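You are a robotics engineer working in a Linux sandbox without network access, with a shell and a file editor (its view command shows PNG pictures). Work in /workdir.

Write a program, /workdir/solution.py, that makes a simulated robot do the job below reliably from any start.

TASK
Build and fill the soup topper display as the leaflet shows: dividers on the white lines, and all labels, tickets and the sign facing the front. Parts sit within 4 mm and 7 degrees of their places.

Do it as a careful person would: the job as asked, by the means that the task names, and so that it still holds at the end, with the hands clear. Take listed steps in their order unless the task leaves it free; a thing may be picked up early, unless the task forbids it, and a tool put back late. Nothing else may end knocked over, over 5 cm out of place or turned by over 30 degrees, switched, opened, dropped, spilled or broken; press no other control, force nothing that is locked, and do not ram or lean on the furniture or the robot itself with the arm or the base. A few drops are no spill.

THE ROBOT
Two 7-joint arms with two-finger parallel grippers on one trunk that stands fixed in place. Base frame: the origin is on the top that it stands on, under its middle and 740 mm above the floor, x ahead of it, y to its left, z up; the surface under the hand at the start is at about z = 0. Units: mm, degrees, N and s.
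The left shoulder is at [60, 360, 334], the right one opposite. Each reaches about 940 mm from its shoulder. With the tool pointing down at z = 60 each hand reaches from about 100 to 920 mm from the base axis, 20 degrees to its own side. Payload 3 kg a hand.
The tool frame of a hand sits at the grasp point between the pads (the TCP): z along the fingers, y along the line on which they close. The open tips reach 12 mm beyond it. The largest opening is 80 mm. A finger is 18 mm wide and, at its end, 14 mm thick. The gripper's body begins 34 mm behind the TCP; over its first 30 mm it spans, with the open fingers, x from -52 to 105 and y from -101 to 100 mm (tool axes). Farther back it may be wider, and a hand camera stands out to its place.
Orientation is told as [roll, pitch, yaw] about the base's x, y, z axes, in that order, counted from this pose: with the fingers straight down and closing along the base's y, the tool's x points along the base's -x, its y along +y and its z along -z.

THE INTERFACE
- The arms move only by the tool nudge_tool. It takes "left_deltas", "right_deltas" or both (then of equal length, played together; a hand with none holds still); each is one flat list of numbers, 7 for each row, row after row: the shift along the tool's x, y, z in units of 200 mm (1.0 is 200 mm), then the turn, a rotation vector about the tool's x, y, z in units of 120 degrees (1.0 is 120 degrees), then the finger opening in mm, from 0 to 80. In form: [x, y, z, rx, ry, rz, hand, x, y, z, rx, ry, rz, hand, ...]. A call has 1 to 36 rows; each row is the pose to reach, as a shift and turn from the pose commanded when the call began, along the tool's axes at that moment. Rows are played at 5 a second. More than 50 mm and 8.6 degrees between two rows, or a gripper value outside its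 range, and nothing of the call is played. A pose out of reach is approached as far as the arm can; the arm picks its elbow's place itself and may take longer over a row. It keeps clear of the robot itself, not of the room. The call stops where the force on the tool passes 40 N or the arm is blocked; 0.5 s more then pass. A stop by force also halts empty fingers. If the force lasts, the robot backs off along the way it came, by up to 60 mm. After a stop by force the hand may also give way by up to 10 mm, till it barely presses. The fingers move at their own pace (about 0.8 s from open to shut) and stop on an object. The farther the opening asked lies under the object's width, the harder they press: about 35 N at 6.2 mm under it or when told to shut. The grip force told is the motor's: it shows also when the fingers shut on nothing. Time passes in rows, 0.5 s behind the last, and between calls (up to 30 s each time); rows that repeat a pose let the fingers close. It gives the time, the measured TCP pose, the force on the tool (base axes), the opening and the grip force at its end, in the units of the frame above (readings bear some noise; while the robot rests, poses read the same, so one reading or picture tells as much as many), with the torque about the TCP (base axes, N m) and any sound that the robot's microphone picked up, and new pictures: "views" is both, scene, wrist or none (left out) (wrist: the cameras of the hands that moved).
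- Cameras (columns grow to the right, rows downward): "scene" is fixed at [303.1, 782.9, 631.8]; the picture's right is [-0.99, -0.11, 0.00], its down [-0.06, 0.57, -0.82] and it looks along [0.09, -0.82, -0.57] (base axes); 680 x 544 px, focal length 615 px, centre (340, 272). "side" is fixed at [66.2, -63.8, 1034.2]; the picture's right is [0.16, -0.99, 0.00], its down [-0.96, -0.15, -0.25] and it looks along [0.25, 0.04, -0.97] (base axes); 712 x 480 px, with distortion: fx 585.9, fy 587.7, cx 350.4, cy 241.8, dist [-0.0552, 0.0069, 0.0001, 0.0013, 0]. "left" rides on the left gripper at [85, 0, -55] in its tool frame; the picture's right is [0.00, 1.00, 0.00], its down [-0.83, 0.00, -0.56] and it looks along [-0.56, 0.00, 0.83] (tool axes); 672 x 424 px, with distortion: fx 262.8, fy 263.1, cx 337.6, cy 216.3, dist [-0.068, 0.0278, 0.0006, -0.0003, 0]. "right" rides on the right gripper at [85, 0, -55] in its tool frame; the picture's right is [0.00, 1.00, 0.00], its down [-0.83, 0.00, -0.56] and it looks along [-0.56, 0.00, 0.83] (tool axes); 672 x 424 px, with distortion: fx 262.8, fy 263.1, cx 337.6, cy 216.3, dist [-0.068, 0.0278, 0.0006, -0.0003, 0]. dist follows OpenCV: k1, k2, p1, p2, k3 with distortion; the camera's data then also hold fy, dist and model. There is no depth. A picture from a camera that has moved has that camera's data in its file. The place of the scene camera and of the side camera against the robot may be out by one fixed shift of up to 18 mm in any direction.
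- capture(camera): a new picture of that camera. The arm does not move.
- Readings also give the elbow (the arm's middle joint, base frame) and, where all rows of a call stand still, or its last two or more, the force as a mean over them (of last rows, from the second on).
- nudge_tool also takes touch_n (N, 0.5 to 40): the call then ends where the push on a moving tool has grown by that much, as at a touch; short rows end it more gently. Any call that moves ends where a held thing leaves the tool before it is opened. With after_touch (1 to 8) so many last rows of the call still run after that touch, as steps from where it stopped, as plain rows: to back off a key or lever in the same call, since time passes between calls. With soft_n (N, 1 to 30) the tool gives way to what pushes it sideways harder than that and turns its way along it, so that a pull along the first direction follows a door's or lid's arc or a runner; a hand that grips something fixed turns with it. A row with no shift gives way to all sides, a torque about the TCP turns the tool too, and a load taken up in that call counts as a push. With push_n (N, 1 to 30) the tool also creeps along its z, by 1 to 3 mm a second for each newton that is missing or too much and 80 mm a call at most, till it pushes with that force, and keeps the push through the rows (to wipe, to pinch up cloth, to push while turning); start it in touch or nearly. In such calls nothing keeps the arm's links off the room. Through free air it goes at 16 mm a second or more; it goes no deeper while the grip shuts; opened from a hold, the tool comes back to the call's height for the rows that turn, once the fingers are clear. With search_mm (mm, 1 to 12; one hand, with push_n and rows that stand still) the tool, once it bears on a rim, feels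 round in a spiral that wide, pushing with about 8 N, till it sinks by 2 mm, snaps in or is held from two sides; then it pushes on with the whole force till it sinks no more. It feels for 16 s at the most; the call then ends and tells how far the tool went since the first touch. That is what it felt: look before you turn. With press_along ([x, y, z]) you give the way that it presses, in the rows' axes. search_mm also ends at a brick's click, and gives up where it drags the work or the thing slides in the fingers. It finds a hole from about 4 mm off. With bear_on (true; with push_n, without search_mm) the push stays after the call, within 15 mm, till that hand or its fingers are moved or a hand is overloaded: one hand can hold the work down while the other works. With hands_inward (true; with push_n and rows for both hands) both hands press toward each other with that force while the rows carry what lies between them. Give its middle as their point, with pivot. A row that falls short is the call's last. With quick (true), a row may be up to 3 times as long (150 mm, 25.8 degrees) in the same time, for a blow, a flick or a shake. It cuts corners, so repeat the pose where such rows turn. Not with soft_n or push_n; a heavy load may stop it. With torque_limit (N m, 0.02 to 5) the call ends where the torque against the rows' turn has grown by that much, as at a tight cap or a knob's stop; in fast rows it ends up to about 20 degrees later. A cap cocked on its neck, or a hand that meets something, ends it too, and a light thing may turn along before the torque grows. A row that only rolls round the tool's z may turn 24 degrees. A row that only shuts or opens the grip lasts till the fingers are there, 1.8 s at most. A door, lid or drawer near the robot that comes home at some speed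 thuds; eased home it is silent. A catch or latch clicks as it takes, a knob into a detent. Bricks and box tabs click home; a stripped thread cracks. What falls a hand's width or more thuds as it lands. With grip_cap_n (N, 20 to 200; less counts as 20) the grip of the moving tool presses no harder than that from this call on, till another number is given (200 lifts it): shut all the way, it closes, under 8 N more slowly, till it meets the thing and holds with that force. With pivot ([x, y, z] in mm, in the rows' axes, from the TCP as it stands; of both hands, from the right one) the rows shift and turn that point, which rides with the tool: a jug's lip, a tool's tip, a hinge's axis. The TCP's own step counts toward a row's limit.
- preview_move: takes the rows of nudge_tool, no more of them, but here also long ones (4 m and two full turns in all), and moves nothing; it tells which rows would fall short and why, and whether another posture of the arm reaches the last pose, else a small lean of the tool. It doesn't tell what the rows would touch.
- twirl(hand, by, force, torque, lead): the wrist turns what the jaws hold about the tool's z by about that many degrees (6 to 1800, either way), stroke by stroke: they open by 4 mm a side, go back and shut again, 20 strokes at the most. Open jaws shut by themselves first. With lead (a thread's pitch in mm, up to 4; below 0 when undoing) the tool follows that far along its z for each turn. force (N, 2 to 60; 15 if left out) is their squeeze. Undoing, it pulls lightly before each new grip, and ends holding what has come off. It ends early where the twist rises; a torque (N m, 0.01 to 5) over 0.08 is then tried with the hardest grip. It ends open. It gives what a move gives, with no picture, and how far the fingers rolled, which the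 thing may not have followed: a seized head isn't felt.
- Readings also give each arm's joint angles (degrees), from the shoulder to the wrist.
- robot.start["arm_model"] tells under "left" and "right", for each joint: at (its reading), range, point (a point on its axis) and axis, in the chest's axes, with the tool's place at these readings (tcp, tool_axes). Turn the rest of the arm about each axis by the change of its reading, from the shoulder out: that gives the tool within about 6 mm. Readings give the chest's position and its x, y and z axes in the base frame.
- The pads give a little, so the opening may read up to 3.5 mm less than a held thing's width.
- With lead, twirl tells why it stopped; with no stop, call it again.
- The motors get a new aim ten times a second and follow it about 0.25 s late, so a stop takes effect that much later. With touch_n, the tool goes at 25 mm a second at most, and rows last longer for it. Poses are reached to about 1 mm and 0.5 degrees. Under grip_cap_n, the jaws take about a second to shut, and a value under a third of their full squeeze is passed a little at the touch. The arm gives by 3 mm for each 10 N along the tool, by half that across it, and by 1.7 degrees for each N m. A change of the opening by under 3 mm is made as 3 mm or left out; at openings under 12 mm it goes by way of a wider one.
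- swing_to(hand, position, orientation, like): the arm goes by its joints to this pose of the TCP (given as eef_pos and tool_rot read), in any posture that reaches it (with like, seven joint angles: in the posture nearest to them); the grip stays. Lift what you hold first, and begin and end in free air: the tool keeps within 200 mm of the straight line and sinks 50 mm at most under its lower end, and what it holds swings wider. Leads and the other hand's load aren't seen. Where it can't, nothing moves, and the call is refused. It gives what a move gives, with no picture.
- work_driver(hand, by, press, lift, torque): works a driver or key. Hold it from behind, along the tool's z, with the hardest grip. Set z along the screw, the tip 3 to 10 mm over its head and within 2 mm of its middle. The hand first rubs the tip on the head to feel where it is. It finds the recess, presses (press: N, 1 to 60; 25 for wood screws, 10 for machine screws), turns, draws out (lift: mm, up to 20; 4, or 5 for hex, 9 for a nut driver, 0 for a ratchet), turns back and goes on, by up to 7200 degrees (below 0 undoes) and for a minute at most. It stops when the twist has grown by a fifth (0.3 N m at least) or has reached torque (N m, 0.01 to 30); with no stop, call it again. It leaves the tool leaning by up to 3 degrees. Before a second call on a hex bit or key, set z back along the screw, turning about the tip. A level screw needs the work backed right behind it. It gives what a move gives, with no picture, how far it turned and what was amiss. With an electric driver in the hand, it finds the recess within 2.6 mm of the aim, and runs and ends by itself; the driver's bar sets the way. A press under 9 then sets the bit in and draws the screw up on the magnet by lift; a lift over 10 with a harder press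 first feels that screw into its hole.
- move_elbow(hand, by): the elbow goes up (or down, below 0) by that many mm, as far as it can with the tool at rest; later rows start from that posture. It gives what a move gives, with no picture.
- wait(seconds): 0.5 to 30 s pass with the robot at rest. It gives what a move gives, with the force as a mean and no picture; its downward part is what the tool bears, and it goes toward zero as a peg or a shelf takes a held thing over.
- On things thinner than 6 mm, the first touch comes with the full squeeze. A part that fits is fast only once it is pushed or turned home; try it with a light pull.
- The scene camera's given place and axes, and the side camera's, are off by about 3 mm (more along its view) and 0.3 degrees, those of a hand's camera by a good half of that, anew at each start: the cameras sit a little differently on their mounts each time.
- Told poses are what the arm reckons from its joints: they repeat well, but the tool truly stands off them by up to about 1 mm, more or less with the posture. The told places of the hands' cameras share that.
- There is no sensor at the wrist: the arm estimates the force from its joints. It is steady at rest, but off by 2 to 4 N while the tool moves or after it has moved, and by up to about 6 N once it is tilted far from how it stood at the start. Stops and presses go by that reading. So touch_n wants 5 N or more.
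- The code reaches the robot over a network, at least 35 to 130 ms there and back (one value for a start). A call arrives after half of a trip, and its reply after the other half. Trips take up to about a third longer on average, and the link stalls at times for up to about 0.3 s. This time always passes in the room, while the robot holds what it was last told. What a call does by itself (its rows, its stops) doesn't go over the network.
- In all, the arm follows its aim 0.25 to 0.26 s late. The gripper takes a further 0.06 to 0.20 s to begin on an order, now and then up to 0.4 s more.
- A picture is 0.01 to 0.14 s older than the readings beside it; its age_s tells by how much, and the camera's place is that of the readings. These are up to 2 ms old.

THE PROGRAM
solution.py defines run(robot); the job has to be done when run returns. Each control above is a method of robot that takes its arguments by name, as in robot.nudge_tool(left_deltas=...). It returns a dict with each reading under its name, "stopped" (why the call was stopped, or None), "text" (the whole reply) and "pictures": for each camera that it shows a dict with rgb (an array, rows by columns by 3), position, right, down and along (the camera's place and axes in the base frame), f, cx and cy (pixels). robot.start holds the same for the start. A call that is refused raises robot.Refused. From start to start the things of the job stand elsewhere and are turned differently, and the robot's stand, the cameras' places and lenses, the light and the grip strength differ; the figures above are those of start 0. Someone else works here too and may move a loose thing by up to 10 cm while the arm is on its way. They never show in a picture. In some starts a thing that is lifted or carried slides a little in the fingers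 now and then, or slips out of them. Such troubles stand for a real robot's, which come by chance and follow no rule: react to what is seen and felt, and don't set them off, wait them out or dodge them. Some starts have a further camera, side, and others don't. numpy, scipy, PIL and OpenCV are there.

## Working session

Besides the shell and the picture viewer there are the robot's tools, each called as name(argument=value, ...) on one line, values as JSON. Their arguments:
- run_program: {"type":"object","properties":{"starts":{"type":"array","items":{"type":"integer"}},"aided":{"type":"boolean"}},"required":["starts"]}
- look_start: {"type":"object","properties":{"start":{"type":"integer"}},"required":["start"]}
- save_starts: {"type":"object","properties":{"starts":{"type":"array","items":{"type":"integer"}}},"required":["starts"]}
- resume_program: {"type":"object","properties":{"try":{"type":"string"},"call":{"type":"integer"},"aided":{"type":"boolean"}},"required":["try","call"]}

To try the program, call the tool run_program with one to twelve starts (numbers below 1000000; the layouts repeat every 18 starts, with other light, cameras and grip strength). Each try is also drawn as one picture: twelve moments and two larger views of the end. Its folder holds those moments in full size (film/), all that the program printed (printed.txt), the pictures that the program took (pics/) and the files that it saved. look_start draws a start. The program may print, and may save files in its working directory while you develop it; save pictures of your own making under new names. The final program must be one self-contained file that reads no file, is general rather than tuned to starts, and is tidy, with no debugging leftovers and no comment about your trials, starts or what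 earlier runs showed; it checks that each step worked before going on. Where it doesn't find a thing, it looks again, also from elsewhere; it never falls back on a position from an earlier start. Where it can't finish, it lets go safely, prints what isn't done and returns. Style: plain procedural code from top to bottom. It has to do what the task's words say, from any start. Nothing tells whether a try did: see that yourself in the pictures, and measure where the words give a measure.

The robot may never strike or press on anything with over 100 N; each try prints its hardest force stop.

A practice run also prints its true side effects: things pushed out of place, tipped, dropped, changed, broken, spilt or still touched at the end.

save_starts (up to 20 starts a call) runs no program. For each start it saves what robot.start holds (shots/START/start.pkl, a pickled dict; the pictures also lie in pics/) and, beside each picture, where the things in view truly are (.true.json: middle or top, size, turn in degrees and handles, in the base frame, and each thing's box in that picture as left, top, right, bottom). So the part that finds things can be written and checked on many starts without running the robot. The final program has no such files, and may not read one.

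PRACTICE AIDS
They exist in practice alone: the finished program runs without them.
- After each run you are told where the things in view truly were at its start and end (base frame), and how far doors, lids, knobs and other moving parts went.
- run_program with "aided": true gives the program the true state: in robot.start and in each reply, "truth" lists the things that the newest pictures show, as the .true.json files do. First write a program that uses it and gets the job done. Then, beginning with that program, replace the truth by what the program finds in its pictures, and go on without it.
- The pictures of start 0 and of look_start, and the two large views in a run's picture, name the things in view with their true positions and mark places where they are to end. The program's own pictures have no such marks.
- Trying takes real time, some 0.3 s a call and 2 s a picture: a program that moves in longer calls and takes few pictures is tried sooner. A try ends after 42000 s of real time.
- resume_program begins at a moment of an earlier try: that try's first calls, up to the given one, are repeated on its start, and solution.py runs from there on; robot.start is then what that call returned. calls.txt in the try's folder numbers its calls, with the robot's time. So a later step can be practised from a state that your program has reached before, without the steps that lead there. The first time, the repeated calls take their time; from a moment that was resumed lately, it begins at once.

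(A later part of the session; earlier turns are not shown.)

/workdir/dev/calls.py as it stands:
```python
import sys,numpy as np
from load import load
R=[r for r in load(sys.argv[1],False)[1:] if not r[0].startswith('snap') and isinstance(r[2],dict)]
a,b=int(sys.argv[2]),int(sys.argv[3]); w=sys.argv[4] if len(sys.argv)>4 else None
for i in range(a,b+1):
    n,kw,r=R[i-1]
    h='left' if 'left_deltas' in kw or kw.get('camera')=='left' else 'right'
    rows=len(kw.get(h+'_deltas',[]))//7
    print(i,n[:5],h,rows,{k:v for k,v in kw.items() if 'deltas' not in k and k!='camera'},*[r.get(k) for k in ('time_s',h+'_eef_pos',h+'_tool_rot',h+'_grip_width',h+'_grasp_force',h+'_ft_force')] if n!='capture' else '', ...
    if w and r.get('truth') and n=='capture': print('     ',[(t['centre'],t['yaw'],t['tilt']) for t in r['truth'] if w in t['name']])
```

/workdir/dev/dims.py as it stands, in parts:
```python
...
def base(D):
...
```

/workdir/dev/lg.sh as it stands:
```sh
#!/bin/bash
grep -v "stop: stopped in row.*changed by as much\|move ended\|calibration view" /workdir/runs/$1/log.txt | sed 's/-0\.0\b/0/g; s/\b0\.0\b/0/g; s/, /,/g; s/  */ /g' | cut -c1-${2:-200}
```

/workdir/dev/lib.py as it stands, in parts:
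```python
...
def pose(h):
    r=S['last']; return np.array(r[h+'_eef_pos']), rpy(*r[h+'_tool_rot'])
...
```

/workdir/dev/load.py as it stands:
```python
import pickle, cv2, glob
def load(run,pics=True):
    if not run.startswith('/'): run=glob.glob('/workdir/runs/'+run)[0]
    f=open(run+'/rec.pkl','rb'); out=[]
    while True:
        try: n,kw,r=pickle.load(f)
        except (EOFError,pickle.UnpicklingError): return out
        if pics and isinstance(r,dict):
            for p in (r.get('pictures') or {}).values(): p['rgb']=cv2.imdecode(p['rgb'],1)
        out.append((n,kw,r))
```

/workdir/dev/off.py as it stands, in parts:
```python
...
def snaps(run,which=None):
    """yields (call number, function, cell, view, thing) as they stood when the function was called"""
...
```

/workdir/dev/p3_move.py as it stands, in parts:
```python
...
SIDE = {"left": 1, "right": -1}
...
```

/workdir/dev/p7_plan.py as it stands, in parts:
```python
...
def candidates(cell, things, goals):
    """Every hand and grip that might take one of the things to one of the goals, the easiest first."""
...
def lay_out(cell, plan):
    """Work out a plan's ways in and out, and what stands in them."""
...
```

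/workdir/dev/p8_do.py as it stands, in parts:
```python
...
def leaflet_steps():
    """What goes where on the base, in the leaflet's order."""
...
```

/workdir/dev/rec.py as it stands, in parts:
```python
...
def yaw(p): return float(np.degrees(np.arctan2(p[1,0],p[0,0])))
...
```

```bash
cd /workdir/dev && python3 calls.py 011_start16 114 119; python3 calls.py 011_start16 326 331
```

```text
114 captu left 0 {} 
115 nudge left 21 {} 201.9 [317.8, 680.3, 430.4] [-0.1, 0.1, 40.1] 13.0 0.1 [-0.9, -0.4, 0.5] 
116 previ right 15 {} None None None None None None 
117 nudge right 20 {} 207.6 [321.6, 223.6, 178.0] [0.1, 8.8, 90.3] 16.0 0.1 [2.5, -0.2, -1.0] 
118 nudge right 6 {} 210.2 [321.3, 224.9, 237.2] [0.1, 8.8, 90.3] 16.0 0.0 [2.6, -3.2, -0.3] 
119 previ right 15 {} None None None None None None 
326 nudge right 4 {} 511.0 [508.0, -418.9, 152.2] [0.1, 19.9, -94.1] 50.2 20.5 [2.1, -1.1, -1.0] 
327 captu right 0 {} 
328 nudge right 20 {} 516.4 [399.4, -47.5, 287.9] [0.0, 19.0, 0.0] 50.2 20.1 [3.3, -3.4, 0.2] 
329 nudge right 6 {} 518.3 [401.1, -47.5, 170.5] [0.3, 18.8, 0.0] 50.2 20.5 [1.4, -1.5, 13.1] 
330 nudge right 3 {} 520.5 [401.4, -47.4, 171.7] [0.0, 18.7, -0.1] 61.0 0.1 [3.2, -0.8, -0.6] 
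331 nudge right 6 {} 522.4 [400.1, -47.5, 226.6] [0.0, 18.7, -0.1] 61.0 0.1 [1.4, -1.7, -1.2] 
```

```bash
cd /workdir; grep -n "move ended" runs/01*/log.txt | grep -v "^$" | cut -c1-220 | awk '$6>3 || $7>2.5' | head -30; cd dev; python3 - <<'E'
from load import load
R=[r for r in load('011_start16',False)[1:] if not r[0].startswith('snap') and isinstance(r[2],dict)]
for i in (117,329): print(R[i-1][2]['text'][:900]); print()
E
```

```text
runs/011_start16/log.txt:27:[40]    move ended right 14.7 0.2 [418.4, -113.7, 40.7, -0.0, 0.3, 0.0] [34.4, 16.8, 0.1, 148.5, 0.0, 14.8, 34.5]
runs/011_start16/log.txt:33:[44]    move ended right 2.0 0.3 [418.4, -113.9, 40.8, 0.0, 0.3, 0.0] [33.5, 19.0, 0.9, 148.0, 0.6, 13.3, 33.8]
runs/011_start16/log.txt:48:[62]    move ended right 1.9 0.2 [418.9, -77.9, 42.3, -0.0, 0.5, 0.1] [33.2, 20.9, 4.1, 143.9, -3.6, 15.8, 40.4]
runs/011_start16/log.txt:87:[117]    move ended right 3.8 0.3 [322.8, 223.5, 174.4, -0.0, 9.0, 90.4] [52.8, 30.8, 16.1, 98.1, -13.2, 60.9, -15.7]
runs/011_start16/log.txt:110:[150]    move ended right 2.5 0.0 [178.0, -62.9, 82.7, 0.5, -1.7, 0.1] [18.8, -2.4, 51.3, 170.8, 2.7, 9.7, 67.3]
runs/011_start16/log.txt:122:[168]    move ended right 10.1 0.1 [339.2, -97.0, 46.3, -0.1, 0.1, 90.1] [3.3, 15.3, 31.9, 155.7, -36.5, 13.8, -20.0]
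runs/011_start16/log.txt:128:[172]    move ended right 9.9 0.1 [339.1, -96.9, 46.4, -0.2, 0.1, 90.1] [3.3, 15.3, 31.9, 155.7, -36.5, 13.8, -20.1]
runs/011_start16/log.txt:140:[180]    move ended right 10.2 0.2 [339.4, -97.4, 47.0, -0.0, -1.0, 90.2] [2.1, 15.3, 32.7, 156.1, -35.0, 12.9, -22.0]
runs/011_start16/log.txt:146:[184]    move ended right 11.6 0.3 [339.0, -98.8, 47.2, -0.1, -1.0, 90.1] [1.5, 14.7, 33.0, 156.8, -34.6, 12.1, -22.5]
runs/011_start16/log.txt:158:[192]    move ended right 11.4 0.2 [340.1, -98.8, 47.1, -0.2, -2.2, 90.2] [1.4, 15.0, 32.6, 157.0, -34.6, 10.7, -23.1]
runs/011_start16/log.txt:164:[196]    move ended right 10.8 0.4 [338.4, -98.9, 47.1, -0.0, -2.1, 90.2] [2.5, 14.9, 31.6, 157.2, -35.5, 10.4, -21.9]
runs/011_start16/log.txt:173:[202]    move ended right 10.1 0.4 [340.0, -97.1, 47.0, 0.0, -0.9, 90.1] [2.3, 15.2, 32.6, 156.0, -34.6, 13.2, -22.1]
runs/011_start16/log.txt:182:[208]    move ended right 11.8 0.1 [338.4, -98.9, 46.9, 0.0, -0.9, 90.2] [1.8, 14.6, 33.1, 156.7, -34.2, 12.8, -22.6]
runs/011_start16/log.txt:188:[212]    move ended right 11.4 0.2 [340.0, -98.5, 47.0, -0.0, -0.9, 90.1] [1.8, 14.8, 33.0, 156.4, -34.2, 13.0, -22.8]
runs/011_start16/log.txt:197:[218]    move ended right 1.2 0.2 [338.4, -97.0, 47.0, 0.0, -0.9, 90.1] [5.7, 17.1, 28.5, 155.3, -38.7, 11.8, -19.0]
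runs/011_start16/log.txt:227:[260]    move ended left 2.9 0.3 [438.6, -95.6, 65.2, -0.1, -0.7, 0.4] [95.1, 43.8, -45.3, 114.4, 46.6, 41.5, 21.3]
runs/011_start16/log.txt:237:[273]    move ended left 0.8 0.4 [535.7, -191.7, 121.4, 0.0, 10.0, 33.5] [77.2, 58.0, -44.8, 75.7, 51.5, 68.7, 56.9]
runs/011_start16/log.txt:248:[295]    move ended right 1.7 0.5 [395.6, -95.9, 64.5, -0.1, 8.6, -0.0] [-99.7, -20.4, 141.0, 143.7, 36.5, 32.5, 9.1]
runs/011_start16/log.txt:262:[313]    move ended right 2.4 0.2 [438.9, -48.0, 93.8, -0.5, -1.4, 0.0] [-88.5, -24.5, 132.4, 137.7, 35.5, 29.4, 14.8]
runs/011_start16/log.txt:277:[329]    move ended right 3.9 0.4 [399.7, -47.5, 166.8, -0.1, 18.9, -0.0] [-67.4, -29.9, 103.7, 130.7, 43.6, 67.6, 7.7]
runs/011_start16/log.txt:279:[331]    move ended right 5.3 0.0 [401.4, -47.4, 231.7, 0.0, 18.7, -0.1] [-57.7, -26.3, 92.0, 129.2, 37.6, 72.9, 12.1]
runs/011_start8/log.txt:27:[40]    move ended right 2.5 0.3 [420.7, -64.9, 40.8, 0.1, 0.2, -0.3] [33.1, 21.9, 5.0, 142.1, -5.9, 16.5, 43.8]
runs/011_start8/log.txt:45:[60]    move ended right 14.8 0.5 [420.2, -28.8, 40.6, 0.1, 0.0, -0.2] [37.0, 22.0, 4.7, 138.4, -6.3, 19.5, 47.6]
runs/011_start8/log.txt:51:[64]    move ended right 14.8 0.5 [420.2, -28.7, 40.7, 0.0, 0.1, -0.1] [36.7, 22.0, 5.0, 138.6, -6.1, 19.3, 47.2]
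runs/011_start8/log.txt:57:[68]    move ended right 16.0 0.3 [420.2, -27.8, 40.6, 0.0, 0.1, -0.1] [36.8, 22.0, 5.0, 138.3, -6.0, 19.8, 47.4]
runs/011_start8/log.txt:66:[74]    move ended right 2.2 0.3 [420.4, -29.4, 40.6, -0.0, 0.1, -0.2] [37.0, 24.1, 4.6, 137.9, -6.4, 18.3, 47.6]
runs/011_start8/log.txt:81:[92]    move ended right 1.6 0.3 [420.0, 31.1, 41.7, -0.0, 0.3, -0.3] [41.5, 28.2, 5.1, 129.5, -6.5, 22.8, 52.5]
time_s: 207.6
left_eef_pos: [318.2, 679.9, 430.3]
left_tool_rot: [0.0, 0.0, 40.1]
left_ft_force: [-0.8, -0.3, 0.6]
left_ft_torque: [0.21, -0.06, -0.08]
left_grip_width: 13.0
left_grasp_force: 0.1
left_joint angles: [21.7, -52.6, -51.2, 128.3, -38.2, 90.8, 24.1]
left_elbow: [-119.9, 500.9, 566.9]
right_eef_pos: [321.6, 223.6, 178.0]
right_tool_rot: [0.1, 8.8, 90.3]
right_ft_force: [2.5, -0.2, -1.0]
right_ft_torque: [-0.09, 0.3, 0.05]
right_grip_width: 16.0
right_grasp_force: 0.1
right_joint angles: [52.8, 30.8, 16.1, 98.1, -13.2, 60.9, -15.7]
right_elbow: [180.8, -163.0, 564.8]
right joints allow a turn about the tool's z of: [160.0, -210.0]
chest position: [0.1, -0.0, 334.0]
chest axes: [[1.0, 0.0, 0.0], [0.0, 1.0, 0.0], [0.0, 0.0, 1.0]]

time_s: 518.3
left_eef_pos: [320.6, 680.6, 429.3]
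left_tool_rot: [-0.1, 0.0, 39.8]
left_ft_force: [0.1, -0.4, 1.2]
left_ft_torque: [-0.06, 0.1, -0.08]
left_grip_width: 37.5
left_grasp_force: 0.1
left_joint angles: [33.7, -64.8, -53.5, 126.6, -47.6, 100.2, 32.5]
left_elbow: [-124.0, 562.1, 512.9]
right_eef_pos: [401.1, -47.5, 170.5]
right_tool_rot: [0.3, 18.8, 0.0]
right_ft_force: [1.4, -1.5, 13.1]
right_ft_torque: [0.53, 0.38, -0.01]
right_grip_width: 50.2
right_grasp_force: 20.5
right_joint angles: [-67.4, -29.9, 103.7, 130.7, 43.6, 67.6, 7.7]
right_elbow: [66.9, -168.1, 597.9]
right joints allow a turn about the tool's z of: [120.0, -230.0]
chest position: [0.1, -0.0, 334.0]
chest axes: [[1.0, 0.0, 0.0002], [0.0, 1.0, 0.0], [-0.0002, 0.0, 1.0]]
```

```bash
cd /workdir; grep -h "calibrated" runs/0{08,09,10,11}*/log.txt | cut -c1-210
```

```text
[25]   calibrated right [0.59, -1.65, -5.19, 0.24, 0.04, 0.06] [368.1, 8.6, -0.6] [-0.2, -0.2, -0.0, -0.0, 0.1, -0.2, 0.0, 0.2, 0.0, -0.0, -0.1, -0.0, 0.3, 0.0, 0.2]
[102]   calibrated left [1.43, 1.72, 1.96, -0.08, 0.0, 0.25] [367.8, 8.5, -0.6] [-0.0, -0.1, 0.3, 0.1, 0.0, 0.1, 0.0, 0.0, -0.4, 0.0, -0.0, 0.1, -0.1, 0.1, -0.1]
[25]   calibrated right [1.63, -0.74, -0.44, 0.06, 0.22, -0.23] [417.9, 8.2, -0.4] [-0.0, 0.1, -0.2, 0.1, -0.0, -0.0, 0.0, -0.1, 0.1, -0.0, -0.0, 0.2, -0.1, 0.0, -0.1]
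[107]   calibrated left [1.56, 0.57, -1.14, -0.17, -0.21, 0.14] [417.7, 8.6, -0.4] [-0.1, -0.1, -0.0, 0.0, 0.0, -0.1, 0.2, -0.2, -0.5, -0.0, 0.2, 0.2, -0.0, 0.0, 0.2]
[25]   calibrated right [0.61, -1.75, -5.98, 0.19, 0.04, -0.03] [367.9, 8.6, 0.0] [-0.0, 0.2, -0.0, 0.0, -0.1, -0.0, 0.1, 0.1, 0.1, 0.0, -0.1, 0.1, -0.1, -0.0, -0.1]
[96]   calibrated left [1.21, 1.99, 1.5, -0.08, 0.04, 0.2] [367.7, 8.5, -0.0] [-0.2, -0.1, 0.2, 0.2, -0.1, -0.1, 0.1, 0.1, -0.0, 0.0, 0.0, -0.0, -0.1, 0.1, -0.1]
[25]   calibrated right [1.1, 0.01, -0.17, 0.19, -0.06, -0.19] [418.0, 8.4, -0.0] [-0.4, 0.0, -0.2, 0.2, 0.1, -0.2, 0.0, 0.0, 0.2, -0.1, 0.0, 0.2, 0.2, -0.1, -0.1]
[59]   calibrated left [0.11, -1.65, -4.04, -0.13, -0.04, -0.14] [417.9, 8.6, -0.0] [-0.1, 0.1, 0.1, 0.1, -0.3, -0.0, 0.1, 0.2, -0.2, -0.1, 0.0, -0.0, 0.0, -0.0, 0.0]
[25]   calibrated right [1.72, -0.74, -0.79, 0.04, 0.2, -0.18] [417.9, 8.2, -0.0] [-0.2, -0.1, -0.0, 0.2, 0.3, -0.2, -0.0, -0.2, 0.1, -0.0, -0.0, 0.1, 0.0, 0.1, -0.1]
[92]   calibrated left [1.59, 0.61, -1.47, -0.16, -0.19, -0.04] [417.7, 8.5, -0.0] [-0.1, -0.2, 0.2, 0.1, -0.0, -0.2, 0.1, 0.0, -0.3, -0.0, 0.1, 0.1, -0.1, 0.0, 0.1]
[25]   calibrated right [0.76, -1.8, -5.97, 0.16, -0.01, 0.04] [367.9, 8.5, -0.0] [0.0, -0.1, -0.4, 0.1, 0.1, 0.3, -0.2, -0.0, -0.0, -0.1, -0.1, 0.1, 0.2, 0.1, -0.1]
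[25]   calibrated right [1.35, -0.64, -0.74, 0.04, 0.24, -0.28] [418.0, 8.1, -0.0] [-0.0, 0.1, -0.2, 0.0, -0.1, 0.2, -0.1, -0.1, 0.2, -0.1, -0.0, -0.1, 0.2, 0.1, -0.1]
[25]   calibrated right [1.31, 1.24, -0.79, 0.04, 0.0, -0.13] [418.1, 7.6, -0.0] [-0.0, -0.0, -0.2, -0.0, 0.1, 0.1, -0.1, -0.3, -0.2, -0.1, 0.0, 0.1, 0.5, 0.1, -0.1]
[25]   calibrated right [-0.94, -1.61, -3.71, 0.27, 0.07, 0.05] [417.9, -41.9, -0.0] [1.5, 0.1, 1.1, -0.2, -0.0, -0.3, -0.1, 0.1, -0.0, -0.2, -0.3, -0.2, 0.0, 0.1, -0.0]
[96]   calibrated left [1.06, -0.66, -1.65, 0.3, -0.03, -0.11] [417.9, -42.1, -0.0] [0.1, 0.1, -0.1, -0.1, 0.0, -0.0, 0.1, 0.0, 0.0, -0.2, -0.0, 0.1, 0.1, -0.1, -0.0]
[25]   calibrated right [0.95, 1.65, -0.6, -0.0, 0.07, -0.28] [418.5, 7.0, -0.0] [-0.3, -0.0, -0.2, 0.2, -0.3, 0.2, 0.1, 0.1, -0.1, -0.3, 0.0, 0.1, 0.2, 0.2, 0.0]
```

```bash
cd /workdir; dev/lg.sh 011_start8 220 | tail -32
```

```text
[104] preview: 15 right hand would fall short: row 4,5,9,10 (row 4: the arm would meet the other arm; short by 24.0 mm and 2.0 degrees; another posture of the arm reaches the last pose)
[104] try divider right [324.4,334.0,41.0,0,-20.0,-13.1] [444.0,78.8,43.2,0.1,-20.0,179.9] cost 109.2 room 5.8
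[105] preview: 18 right hand would fall short: row 4,5,9,10,15,16,17,18 (row 4: the arm would meet the other arm; short by 24.0 mm and 2.0 degrees; another posture of the arm reache
[105] SETBACK the divider cannot be reached
[106] try divider right [324.4,334.0,41.0,0,20.0,166.9] [444.0,78.8,43.2,-0.1,20.0,-0.1] cost 71.8 room 5.8
[107] preview: 15 right hand would fall short: row 4,5,8,9,10,11 (row 4: the arm would meet the other arm; short by 32.0 mm and 16.0 degrees; another posture of the arm reaches the la
[107] try divider right [324.4,334.0,41.0,0,20.0,166.9] [394.0,78.9,43.1,0.1,20.0,180.0] cost 89.8 room 1.5
[108] preview: 15 right hand would fall short: row 4,5,8,9,10,12,13,14,15 (row 4: the arm would meet the other arm; short by 32.0 mm and 16.0 degrees; another posture of the arm re
[108] try divider right [324.4,334.0,41.0,0,-20.0,-13.1] [394.0,78.9,43.1,-0.1,-20.0,0] cost 108.5 room 1.5
[109] preview: 15 right hand would fall short: row 4,5,8,9,10 (row 4: the arm would meet the other arm; short by 25.0 mm and 2.0 degrees; another posture of the arm reaches the last po
[109] try divider right [324.4,334.0,41.0,0,-20.0,-13.1] [444.0,78.8,43.2,0.1,-20.0,179.9] cost 109.2 room 5.8
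[110] preview: 18 right hand would fall short: row 4,5,8,9,10,15,16,17,18 (row 4: the arm would meet the other arm; short by 25.0 mm and 2.0 degrees; another posture of the arm rea
[110] SETBACK the divider cannot be reached
[111] try divider right [324.4,334.0,41.0,0,20.0,166.9] [444.0,78.8,43.2,-0.1,20.0,-0.1] cost 71.8 room 5.8
[112] preview: 15 right hand would fall short: row 4,5,8,9,10,11 (row 4: the arm would meet the other arm; short by 34.0 mm and 16.0 degrees; another posture of the arm reaches the la
[112] try divider right [324.4,334.0,41.0,0,20.0,166.9] [394.0,78.9,43.1,0.1,20.0,180.0] cost 89.8 room 1.5
[113] preview: 15 right hand would fall short: row 4,5,8,9,10,12,13,14,15 (row 4: the arm would meet the other arm; short by 34.0 mm and 16.0 degrees; another posture of the arm re
[113] try divider right [324.4,334.0,41.0,0,-20.0,-13.1] [394.0,78.9,43.1,-0.1,-20.0,0] cost 108.5 room 1.5
[114] preview: 15 right hand would fall short: row 4,5,9,10 (row 4: the arm would meet the other arm; short by 30.0 mm and 2.0 degrees; another posture of the arm reaches the last pose)
[114] try divider right [324.4,334.0,41.0,0,-20.0,-13.1] [444.0,78.8,43.2,0.1,-20.0,179.9] cost 109.2 room 5.8
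[115] preview: 18 right hand would fall short: row 4,5,9,10,15,16,17,18 (row 4: the arm would meet the other arm; short by 30.0 mm and 2.0 degrees; another posture of the arm reache
[115] SETBACK the divider cannot be reached
[116] try divider right [324.4,334.0,41.0,0,20.0,166.9] [444.0,78.8,43.2,-0.1,20.0,-0.1] cost 71.8 room 5.8
[117] preview: 15 right hand would fall short: row 4,5,9,10,11 (row 4: the arm would meet the other arm; short by 37.0 mm and 16.0 degrees; another posture of the arm reaches the last 
[117] try divider right [324.4,334.0,41.0,0,20.0,166.9] [394.0,78.9,43.1,0.1,20.0,180.0] cost 89.8 room 1.5
[118] preview: 15 right hand would fall short: row 4,5,9,10,12,13,14,15 (row 4: the arm would meet the other arm; short by 37.0 mm and 16.0 degrees; another posture of the arm reach
[118] try divider right [324.4,334.0,41.0,0,-20.0,-13.1] [394.0,78.9,43.1,-0.1,-20.0,0] cost 108.5 room 1.5
[119] preview: 15 right hand would fall short: row 4,5,9,10 (row 4: the arm would meet the other arm; short by 32.0 mm and 2.0 degrees; another posture of the arm reaches the last pose)
[119] try divider right [324.4,334.0,41.0,0,-20.0,-13.1] [444.0,78.8,43.2,0.1,-20.0,179.9] cost 109.2 room 5.8
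[120] preview: 18 right hand would fall short: row 4,5,9,10,15,16,17,18 (row 4: the arm would meet the other arm; short by 32.0 mm and 2.0 degrees; another posture of the arm reache
[120] SETBACK the divider cannot be reached
[122] cpu 59.3
```

```bash
cd /workdir; ls runs/011_start8 shots/8; cat dev/cam.py | head -40; cat dev/tile.py
```

```text
runs/011_start8:
calls.txt
film
film.png
log.txt
pics
printed.txt
rec.pkl
solution.py

shots/8:
pics
start.pkl
import numpy as np, cv2, json, pickle, glob
def loadpic(path):
    j=json.load(open(path.replace('.png','.json')))
    p={k:(np.array(v) if isinstance(v,list) else v) for k,v in j.items()}
    p['rgb']=cv2.imread(path)[:,:,::-1].copy()
    return p
def proj(p,X):
    X=np.asarray(X,float)-p['position']
    z=X@p['along']; x=X@p['right']/z; y=X@p['down']/z
    if 'dist' in p:
        k1,k2,p1,p2,k3=p['dist']; r=x*x+y*y; s=1+r*(k1+r*(k2+r*k3))
        x,y=x*s+2*p1*x*y+p2*(r+2*x*x), y*s+p1*(r+2*y*y)+2*p2*x*y
    return np.stack([p['f']*x+p['cx'],p.get('fy',p['f'])*y+p['cy']],-1)
def warp(p,o,u,v,nu,nv):
    G=np.asarray(o,float)+np.arange(nu)[None,:,None]*np.asarray(u,float)+np.arange(nv)[:,None,None]*np.asarray(v,float)
    m=proj(p,G).astype(np.float32)
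    return cv2.remap(p['rgb'],m[...,0],m[...,1],cv2.INTER_CUBIC)
def truth(s):
    T={}
    for f in glob.glob(f'/workdir/shots/{s}/pics/*.true.json'):
        for t in json.load(open(f))['things']: T[(t['name'],tuple(t['centre']))]=t
    return list(T.values())
def start(s): return pickle.load(open(f'/workdir/shots/{s}/start.pkl','rb'))
import sys, cv2, numpy as np
# usage: tile.py out cols scale rot files...
out,cols,sc,rot=sys.argv[1],int(sys.argv[2]),float(sys.argv[3]),int(sys.argv[4])
ims=[]
for f in sys.argv[5:]:
    im=cv2.imread(f)
    if rot: im=im[::-1,::-1].copy()
    im=cv2.resize(im,None,fx=sc,fy=sc,interpolation=cv2.INTER_CUBIC if sc>1 else cv2.INTER_AREA)
    cv2.putText(im,'/'.join(f.split('/')[-3::2]),(5,15),0,0.5,(0,255,255),1); ims.append(im)
H=max(i.shape[0] for i in ims);W=max(i.shape[1] for i in ims)
rows=(len(ims)+cols-1)//cols
o=np.zeros((rows*H,cols*W,3),np.uint8)
for k,i in enumerate(ims): o[k//cols*H:k//cols*H+i.shape[0],k%cols*W:k%cols*W+i.shape[1]]=i
cv2.imwrite('/workdir/view/'+out+'.png',o)
```

```bash
cd /workdir; dev/lg.sh 011_start8 200 | head -14; dev/lg.sh 011_start8 200 | grep -n "try\|STEP" | head -20; rm -f view/a.png; python3 dev/tile.py a 2 1 0 shots/8/pics/*scene.png $(ls runs/011_start8/film/* | tail -1)
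```

```text
[13] found base [418.4,6.9,0.6] 0.1
[13] found leaflet [676.2,67.1,-3.4] -2.3
[13] found block [334.6,270.0,1.7] -13.0
[13] tickets [[0,0.45,0],[0,0.1,0.51],[0.67,0,0]]
[13] found herb carton [529.6,-285.1,0] -146.0 match 1.0 2413
[13] found herb carton [381.4,-398.1,0] -34.0 match 1.0 2306
[13] found crouton carton [339.5,-186.9,0] -64.0 match 1.0 4984
[13] found crouton carton [255.9,-168.6,0] -82.0 match 0.9 4901
[13] found chili bottle [192.8,-44.5,0] -89.0 match 0.9 1832
[13] found chili bottle [219.0,-381.6,0] 176.0 match 0.8 1134
[13] STEP divider [0,-72.0] 23.1
[13] try divider right [320.5,208.8,43.8,0,0,-13.0] [418.6,-65.0,43.8,-0.2,0.2,0.1] cost 0.2 room 8.0
[25] calibrated right [0.95,1.65,-0.6,0,0.07,-0.28] [418.5,7.0,0] [-0.3,0,-0.2,0.2,-0.3,0.2,0.1,0.1,-0.1,-0.3,0,0.1,0.2,0.2,0]
[28] block [334.6,267.2,0] -13.3 support 0.97 swell -0.17
11:[13] STEP divider [0,-72.0] 23.1
12:[13] try divider right [320.5,208.8,43.8,0,0,-13.0] [418.6,-65.0,43.8,-0.2,0.2,0.1] cost 0.2 room 8.0
25:[44] STEP divider [0,-36.0] 78.8
26:[44] try divider right [329.8,246.7,41.0,0,0,-13.3] [418.6,-29.0,43.1,-0.1,0.1,-0.1] cost 0 room 6.4
56:[78] STEP divider [0,24.0] 123.7
57:[78] try divider right [339.7,287.5,41.0,0,0,-13.2] [418.7,30.7,43.2,-0.1,0,-0.1] cost 5.2 room 8.1
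69:[96] STEP divider [0,72.0] 150.3
70:[96] try divider right [324.4,334.0,41.0,0,20.0,166.9] [444.0,78.8,43.2,-0.1,20.0,-0.1] cost 71.8 room 5.8
72:[97] try divider right [324.4,334.0,41.0,0,20.0,166.9] [394.0,78.9,43.1,0.1,20.0,180.0] cost 89.8 room 1.5
74:[98] try divider right [324.4,334.0,41.0,0,-20.0,-13.1] [394.0,78.9,43.1,-0.1,-20.0,0] cost 108.5 room 1.5
76:[99] try divider right [324.4,334.0,41.0,0,-20.0,-13.1] [444.0,78.8,43.2,0.1,-20.0,179.9] cost 109.2 room 5.8
79:[101] try divider right [324.4,334.0,41.0,0,20.0,166.9] [444.0,78.8,43.2,-0.1,20.0,-0.1] cost 71.8 room 5.8
81:[102] try divider right [324.4,334.0,41.0,0,20.0,166.9] [394.0,78.9,43.1,0.1,20.0,180.0] cost 89.8 room 1.5
83:[103] try divider right [324.4,334.0,41.0,0,-20.0,-13.1] [394.0,78.9,43.1,-0.1,-20.0,0] cost 108.5 room 1.5
85:[104] try divider right [324.4,334.0,41.0,0,-20.0,-13.1] [444.0,78.8,43.2,0.1,-20.0,179.9] cost 109.2 room 5.8
88:[106] try divider right [324.4,334.0,41.0,0,20.0,166.9] [444.0,78.8,43.2,-0.1,20.0,-0.1] cost 71.8 room 5.8
90:[107] try divider right [324.4,334.0,41.0,0,20.0,166.9] [394.0,78.9,43.1,0.1,20.0,180.0] cost 89.8 room 1.5
92:[108] try divider right [324.4,334.0,41.0,0,-20.0,-13.1] [394.0,78.9,43.1,-0.1,-20.0,0] cost 108.5 room 1.5
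94:[109] try divider right [324.4,334.0,41.0,0,-20.0,-13.1] [444.0,78.8,43.2,0.1,-20.0,179.9] cost 109.2 room 5.8
97:[111] try divider right [324.4,334.0,41.0,0,20.0,166.9] [444.0,78.8,43.2,-0.1,20.0,-0.1] cost 71.8 room 5.8
```

View /workdir/view/a.png

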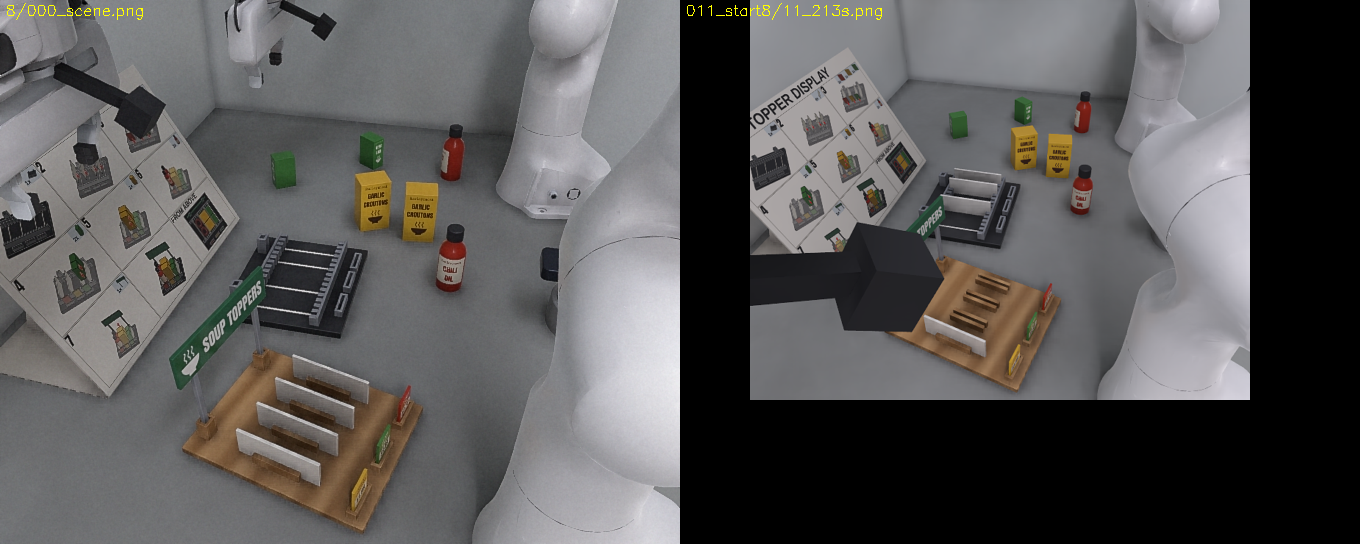

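```bash
cd /workdir/dev; cat > t10.py <<'E'
from off import *
run,name=sys.argv[1],sys.argv[2]
for s in snaps(run): pass
n,f,cell,v,t=s
for h in SIDE: cell.shoulder[h]=np.array([60,360*SIDE[h],334.])
things=[x for x in cell.things if x.name==name and x.on is not cell.base]
place=[p for nm,p in leaflet_steps() if nm==name][int(sys.argv[3])]
goals=[(cell.base.pose@place,0)]
for p in candidates(cell,things,goals)[:int(sys.argv[4])]:
    lay_out(cell,p); print(p.hand,round(p.cost),p.lift,p.drop,np.round(p.take[2]) if p.lift and p.drop else '',[b and b.name for b in p.blockers],round(p.room,1))
E
python3 t10.py 011_start8 divider 3 14
```

```text
left 20 15 24 [349. 328.  41.  -0.   0. -13.] ['sign'] -23.9
right 21 15 24 [349. 328.  41.  -0.   0. -13.] ['sign'] -23.9
left 29 15 24 [349. 328.  41.  -0.  10. -13.] ['sign'] -17.4
left 31 15 24 [ 349.  328.   41.    0.   -0. -193.] ['sign'] -23.9
right 31 15 24 [349. 328.  41.   0.  -0. 167.] ['sign'] -23.9
right 38 15 24 [349. 328.  41.  -0.  10. -13.] ['sign'] -17.4
left 40 15 24 [373. 323.  41.  -0.   0. -13.] ['sign'] -8.5
left 43 15 24 [349. 328.  41.  -0.  20. -13.] ['sign'] -9.2
right 44 15 24 [349. 328.  41.   0.  10. 167.] ['sign'] -23.9
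right 45 15 24 [324. 334.  41.  -0.   0. -13.] ['sign'] -22.5
right 48 15 24 [349. 328.  41.  -0. -10. -13.] ['sign'] -23.9
right 48 15 24 [373. 323.  41.  -0.   0. -13.] ['sign'] -8.5
left 51 15 24 [ 373.  323.   41.    0.   -0. -193.] ['sign'] -18.7
left 54 15 24 [324. 334.  41.  -0.  10. -13.] ['sign'] -23.9
```

```bash
cd /workdir/dev; cat >> t10.py <<'E'
for x in cell.things:
    if x.pose is not None and x.name in ('sign','block','base','yellow ticket'): print(x.name,np.round(x.pose[:3,3],1),round(yaw(x.pose),1))
E
python3 t10.py 011_start8 divider 3 1; ./lg.sh 011_start8 200 | grep "block\|base" | head -20
```

```text
left 20 15 24 [349. 328.  41.  -0.   0. -13.] ['sign'] -23.9
base [418.9   6.8   0.5] -0.1
block [334.4 266.9   0. ] -13.1
sign [429.9 244.7  10. ] -13.1
yellow ticket [253.3 350.5  10. ] -13.1
[13] found base [418.4,6.9,0.6] 0.1
[13] found block [334.6,270.0,1.7] -13.0
[28] block [334.6,267.2,0] -13.3 support 0.97 swell -0.17
[38] base [418.7,7.0,0.1] 0 support 0.85 swell -0.06
[44] base [418.6,6.9,0] -0.1 support 0.90 swell 0.01
[47] block [334.9,267.1,0] -13.2 support 0.97 swell -0.03
[56] base [418.9,6.8,0.1] 0 support 0.82 swell -0.09
[58] base [418.9,7.0,0.2] 0 support 0.82 swell -0.12
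[62] base [418.8,7.0,0.2] 0 support 0.82 swell -0.10
[66] base [418.8,7.1,0.2] 0 support 0.81 swell -0.13
[70] base [418.7,6.8,0.3] 0 support 0.83 swell -0.13
[72] base [419.0,7.1,0.2] 0 support 0.83 swell -0.12
[78] base [418.6,6.6,0.2] -0.1 support 0.89 swell -0.00
[81] block [334.4,266.9,0] -13.1 support 0.98 swell 0.11
[90] base [418.9,6.8,0.5] -0.1 support 0.79 swell -0.14
[96] base [418.9,6.8,0.3] -0.1 support 0.88 swell 0.03
```

```bash
cd /workdir/dev; python3 calls.py 011_start16 270 277 herb; grep -n "left the tool" ../runs/*/log.txt | cut -c1-200; grep -n -B3 -A3 "left the tool" ../runs/009_start12/log.txt | cut -c1-170 | head -20
```

```text
270 nudge left 4 {'touch_n': 7} 416.0 [528.2, -196.7, 57.8] [-0.1, 10.0, 33.5] 42.2 0.1 [0.8, 0.0, 1.0] 
271 nudge left 3 {'grip_cap_n': 20} 418.1 [528.2, -196.8, 58.0] [-0.1, 10.0, 33.5] 27.0 17.4 [0.7, 0.2, 1.4] 
272 nudge left 3 {} 419.3 [527.9, -196.5, 70.1] [-0.1, 10.0, 33.5] 27.0 17.1 [1.2, 0.1, 0.4] 
273 nudge left 4 {} 420.6 [536.0, -191.6, 120.7] [0.3, 10.2, 33.6] 19.2 0.0 [-0.5, -0.4, 1.1] stopped in row 4 (left hand): the held thing left the tool; the comman
274 nudge left 3 {} 422.2 [536.0, -191.4, 120.5] [0.3, 10.2, 33.6] 37.5 0.1 [-0.5, -0.7, 0.9] 
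275 nudge left 6 {} 424.0 [535.7, -191.2, 180.6] [0.3, 10.3, 33.6] 37.5 0.1 [0.0, -0.3, 0.4] 
276 nudge left 15 {} 427.7 [430.4, 279.2, 399.9] [0.2, 30.0, 0.2] 37.5 0.2 [0.8, -0.2, 1.5] 
277 captu left 0 {} 
      [([534.0, -195.0, 31.0], -56.0, 0), ([440.0, -95.0, 43.0], -89.0, 0)]
../runs/009_start12/log.txt:22:[34]    stop: stopped in row 3 (right hand): the held thing left the tool; the commanded pose is now the measured one
../runs/011_start16/log.txt:236:[273]    stop: stopped in row 4 (left hand): the held thing left the tool; the commanded pose is now the measured one
19-[28]     block [359.8, 274.9, -0.0] -13.5 support 0.99 swell -0.43
20-[28]     divider [345.5, 213.7, 10.2] -13.5 support 1.0 ERR [0.5, -0.3, 0.2] -0.5 tilt 0.0/0
21-[32]   gripped 4.1 37.3 [-1.1, -0.2, 1.4]
22:[34]    stop: stopped in row 3 (right hand): the held thing left the tool; the commanded pose is now the measured one
23-[34]    move ended right 1.9 0.1 [345.5, 213.7, 106.2, -0.0, -0.0, -13.5] [42.4, 35.8, 22.5, 106.3, -19.7, 41.6, 89.4]
24-[34] SETBACK the right hand was stopped
25-[42]   found divider [400.7, 122.7, 0.0] -4.0 match 1.0 1440
```

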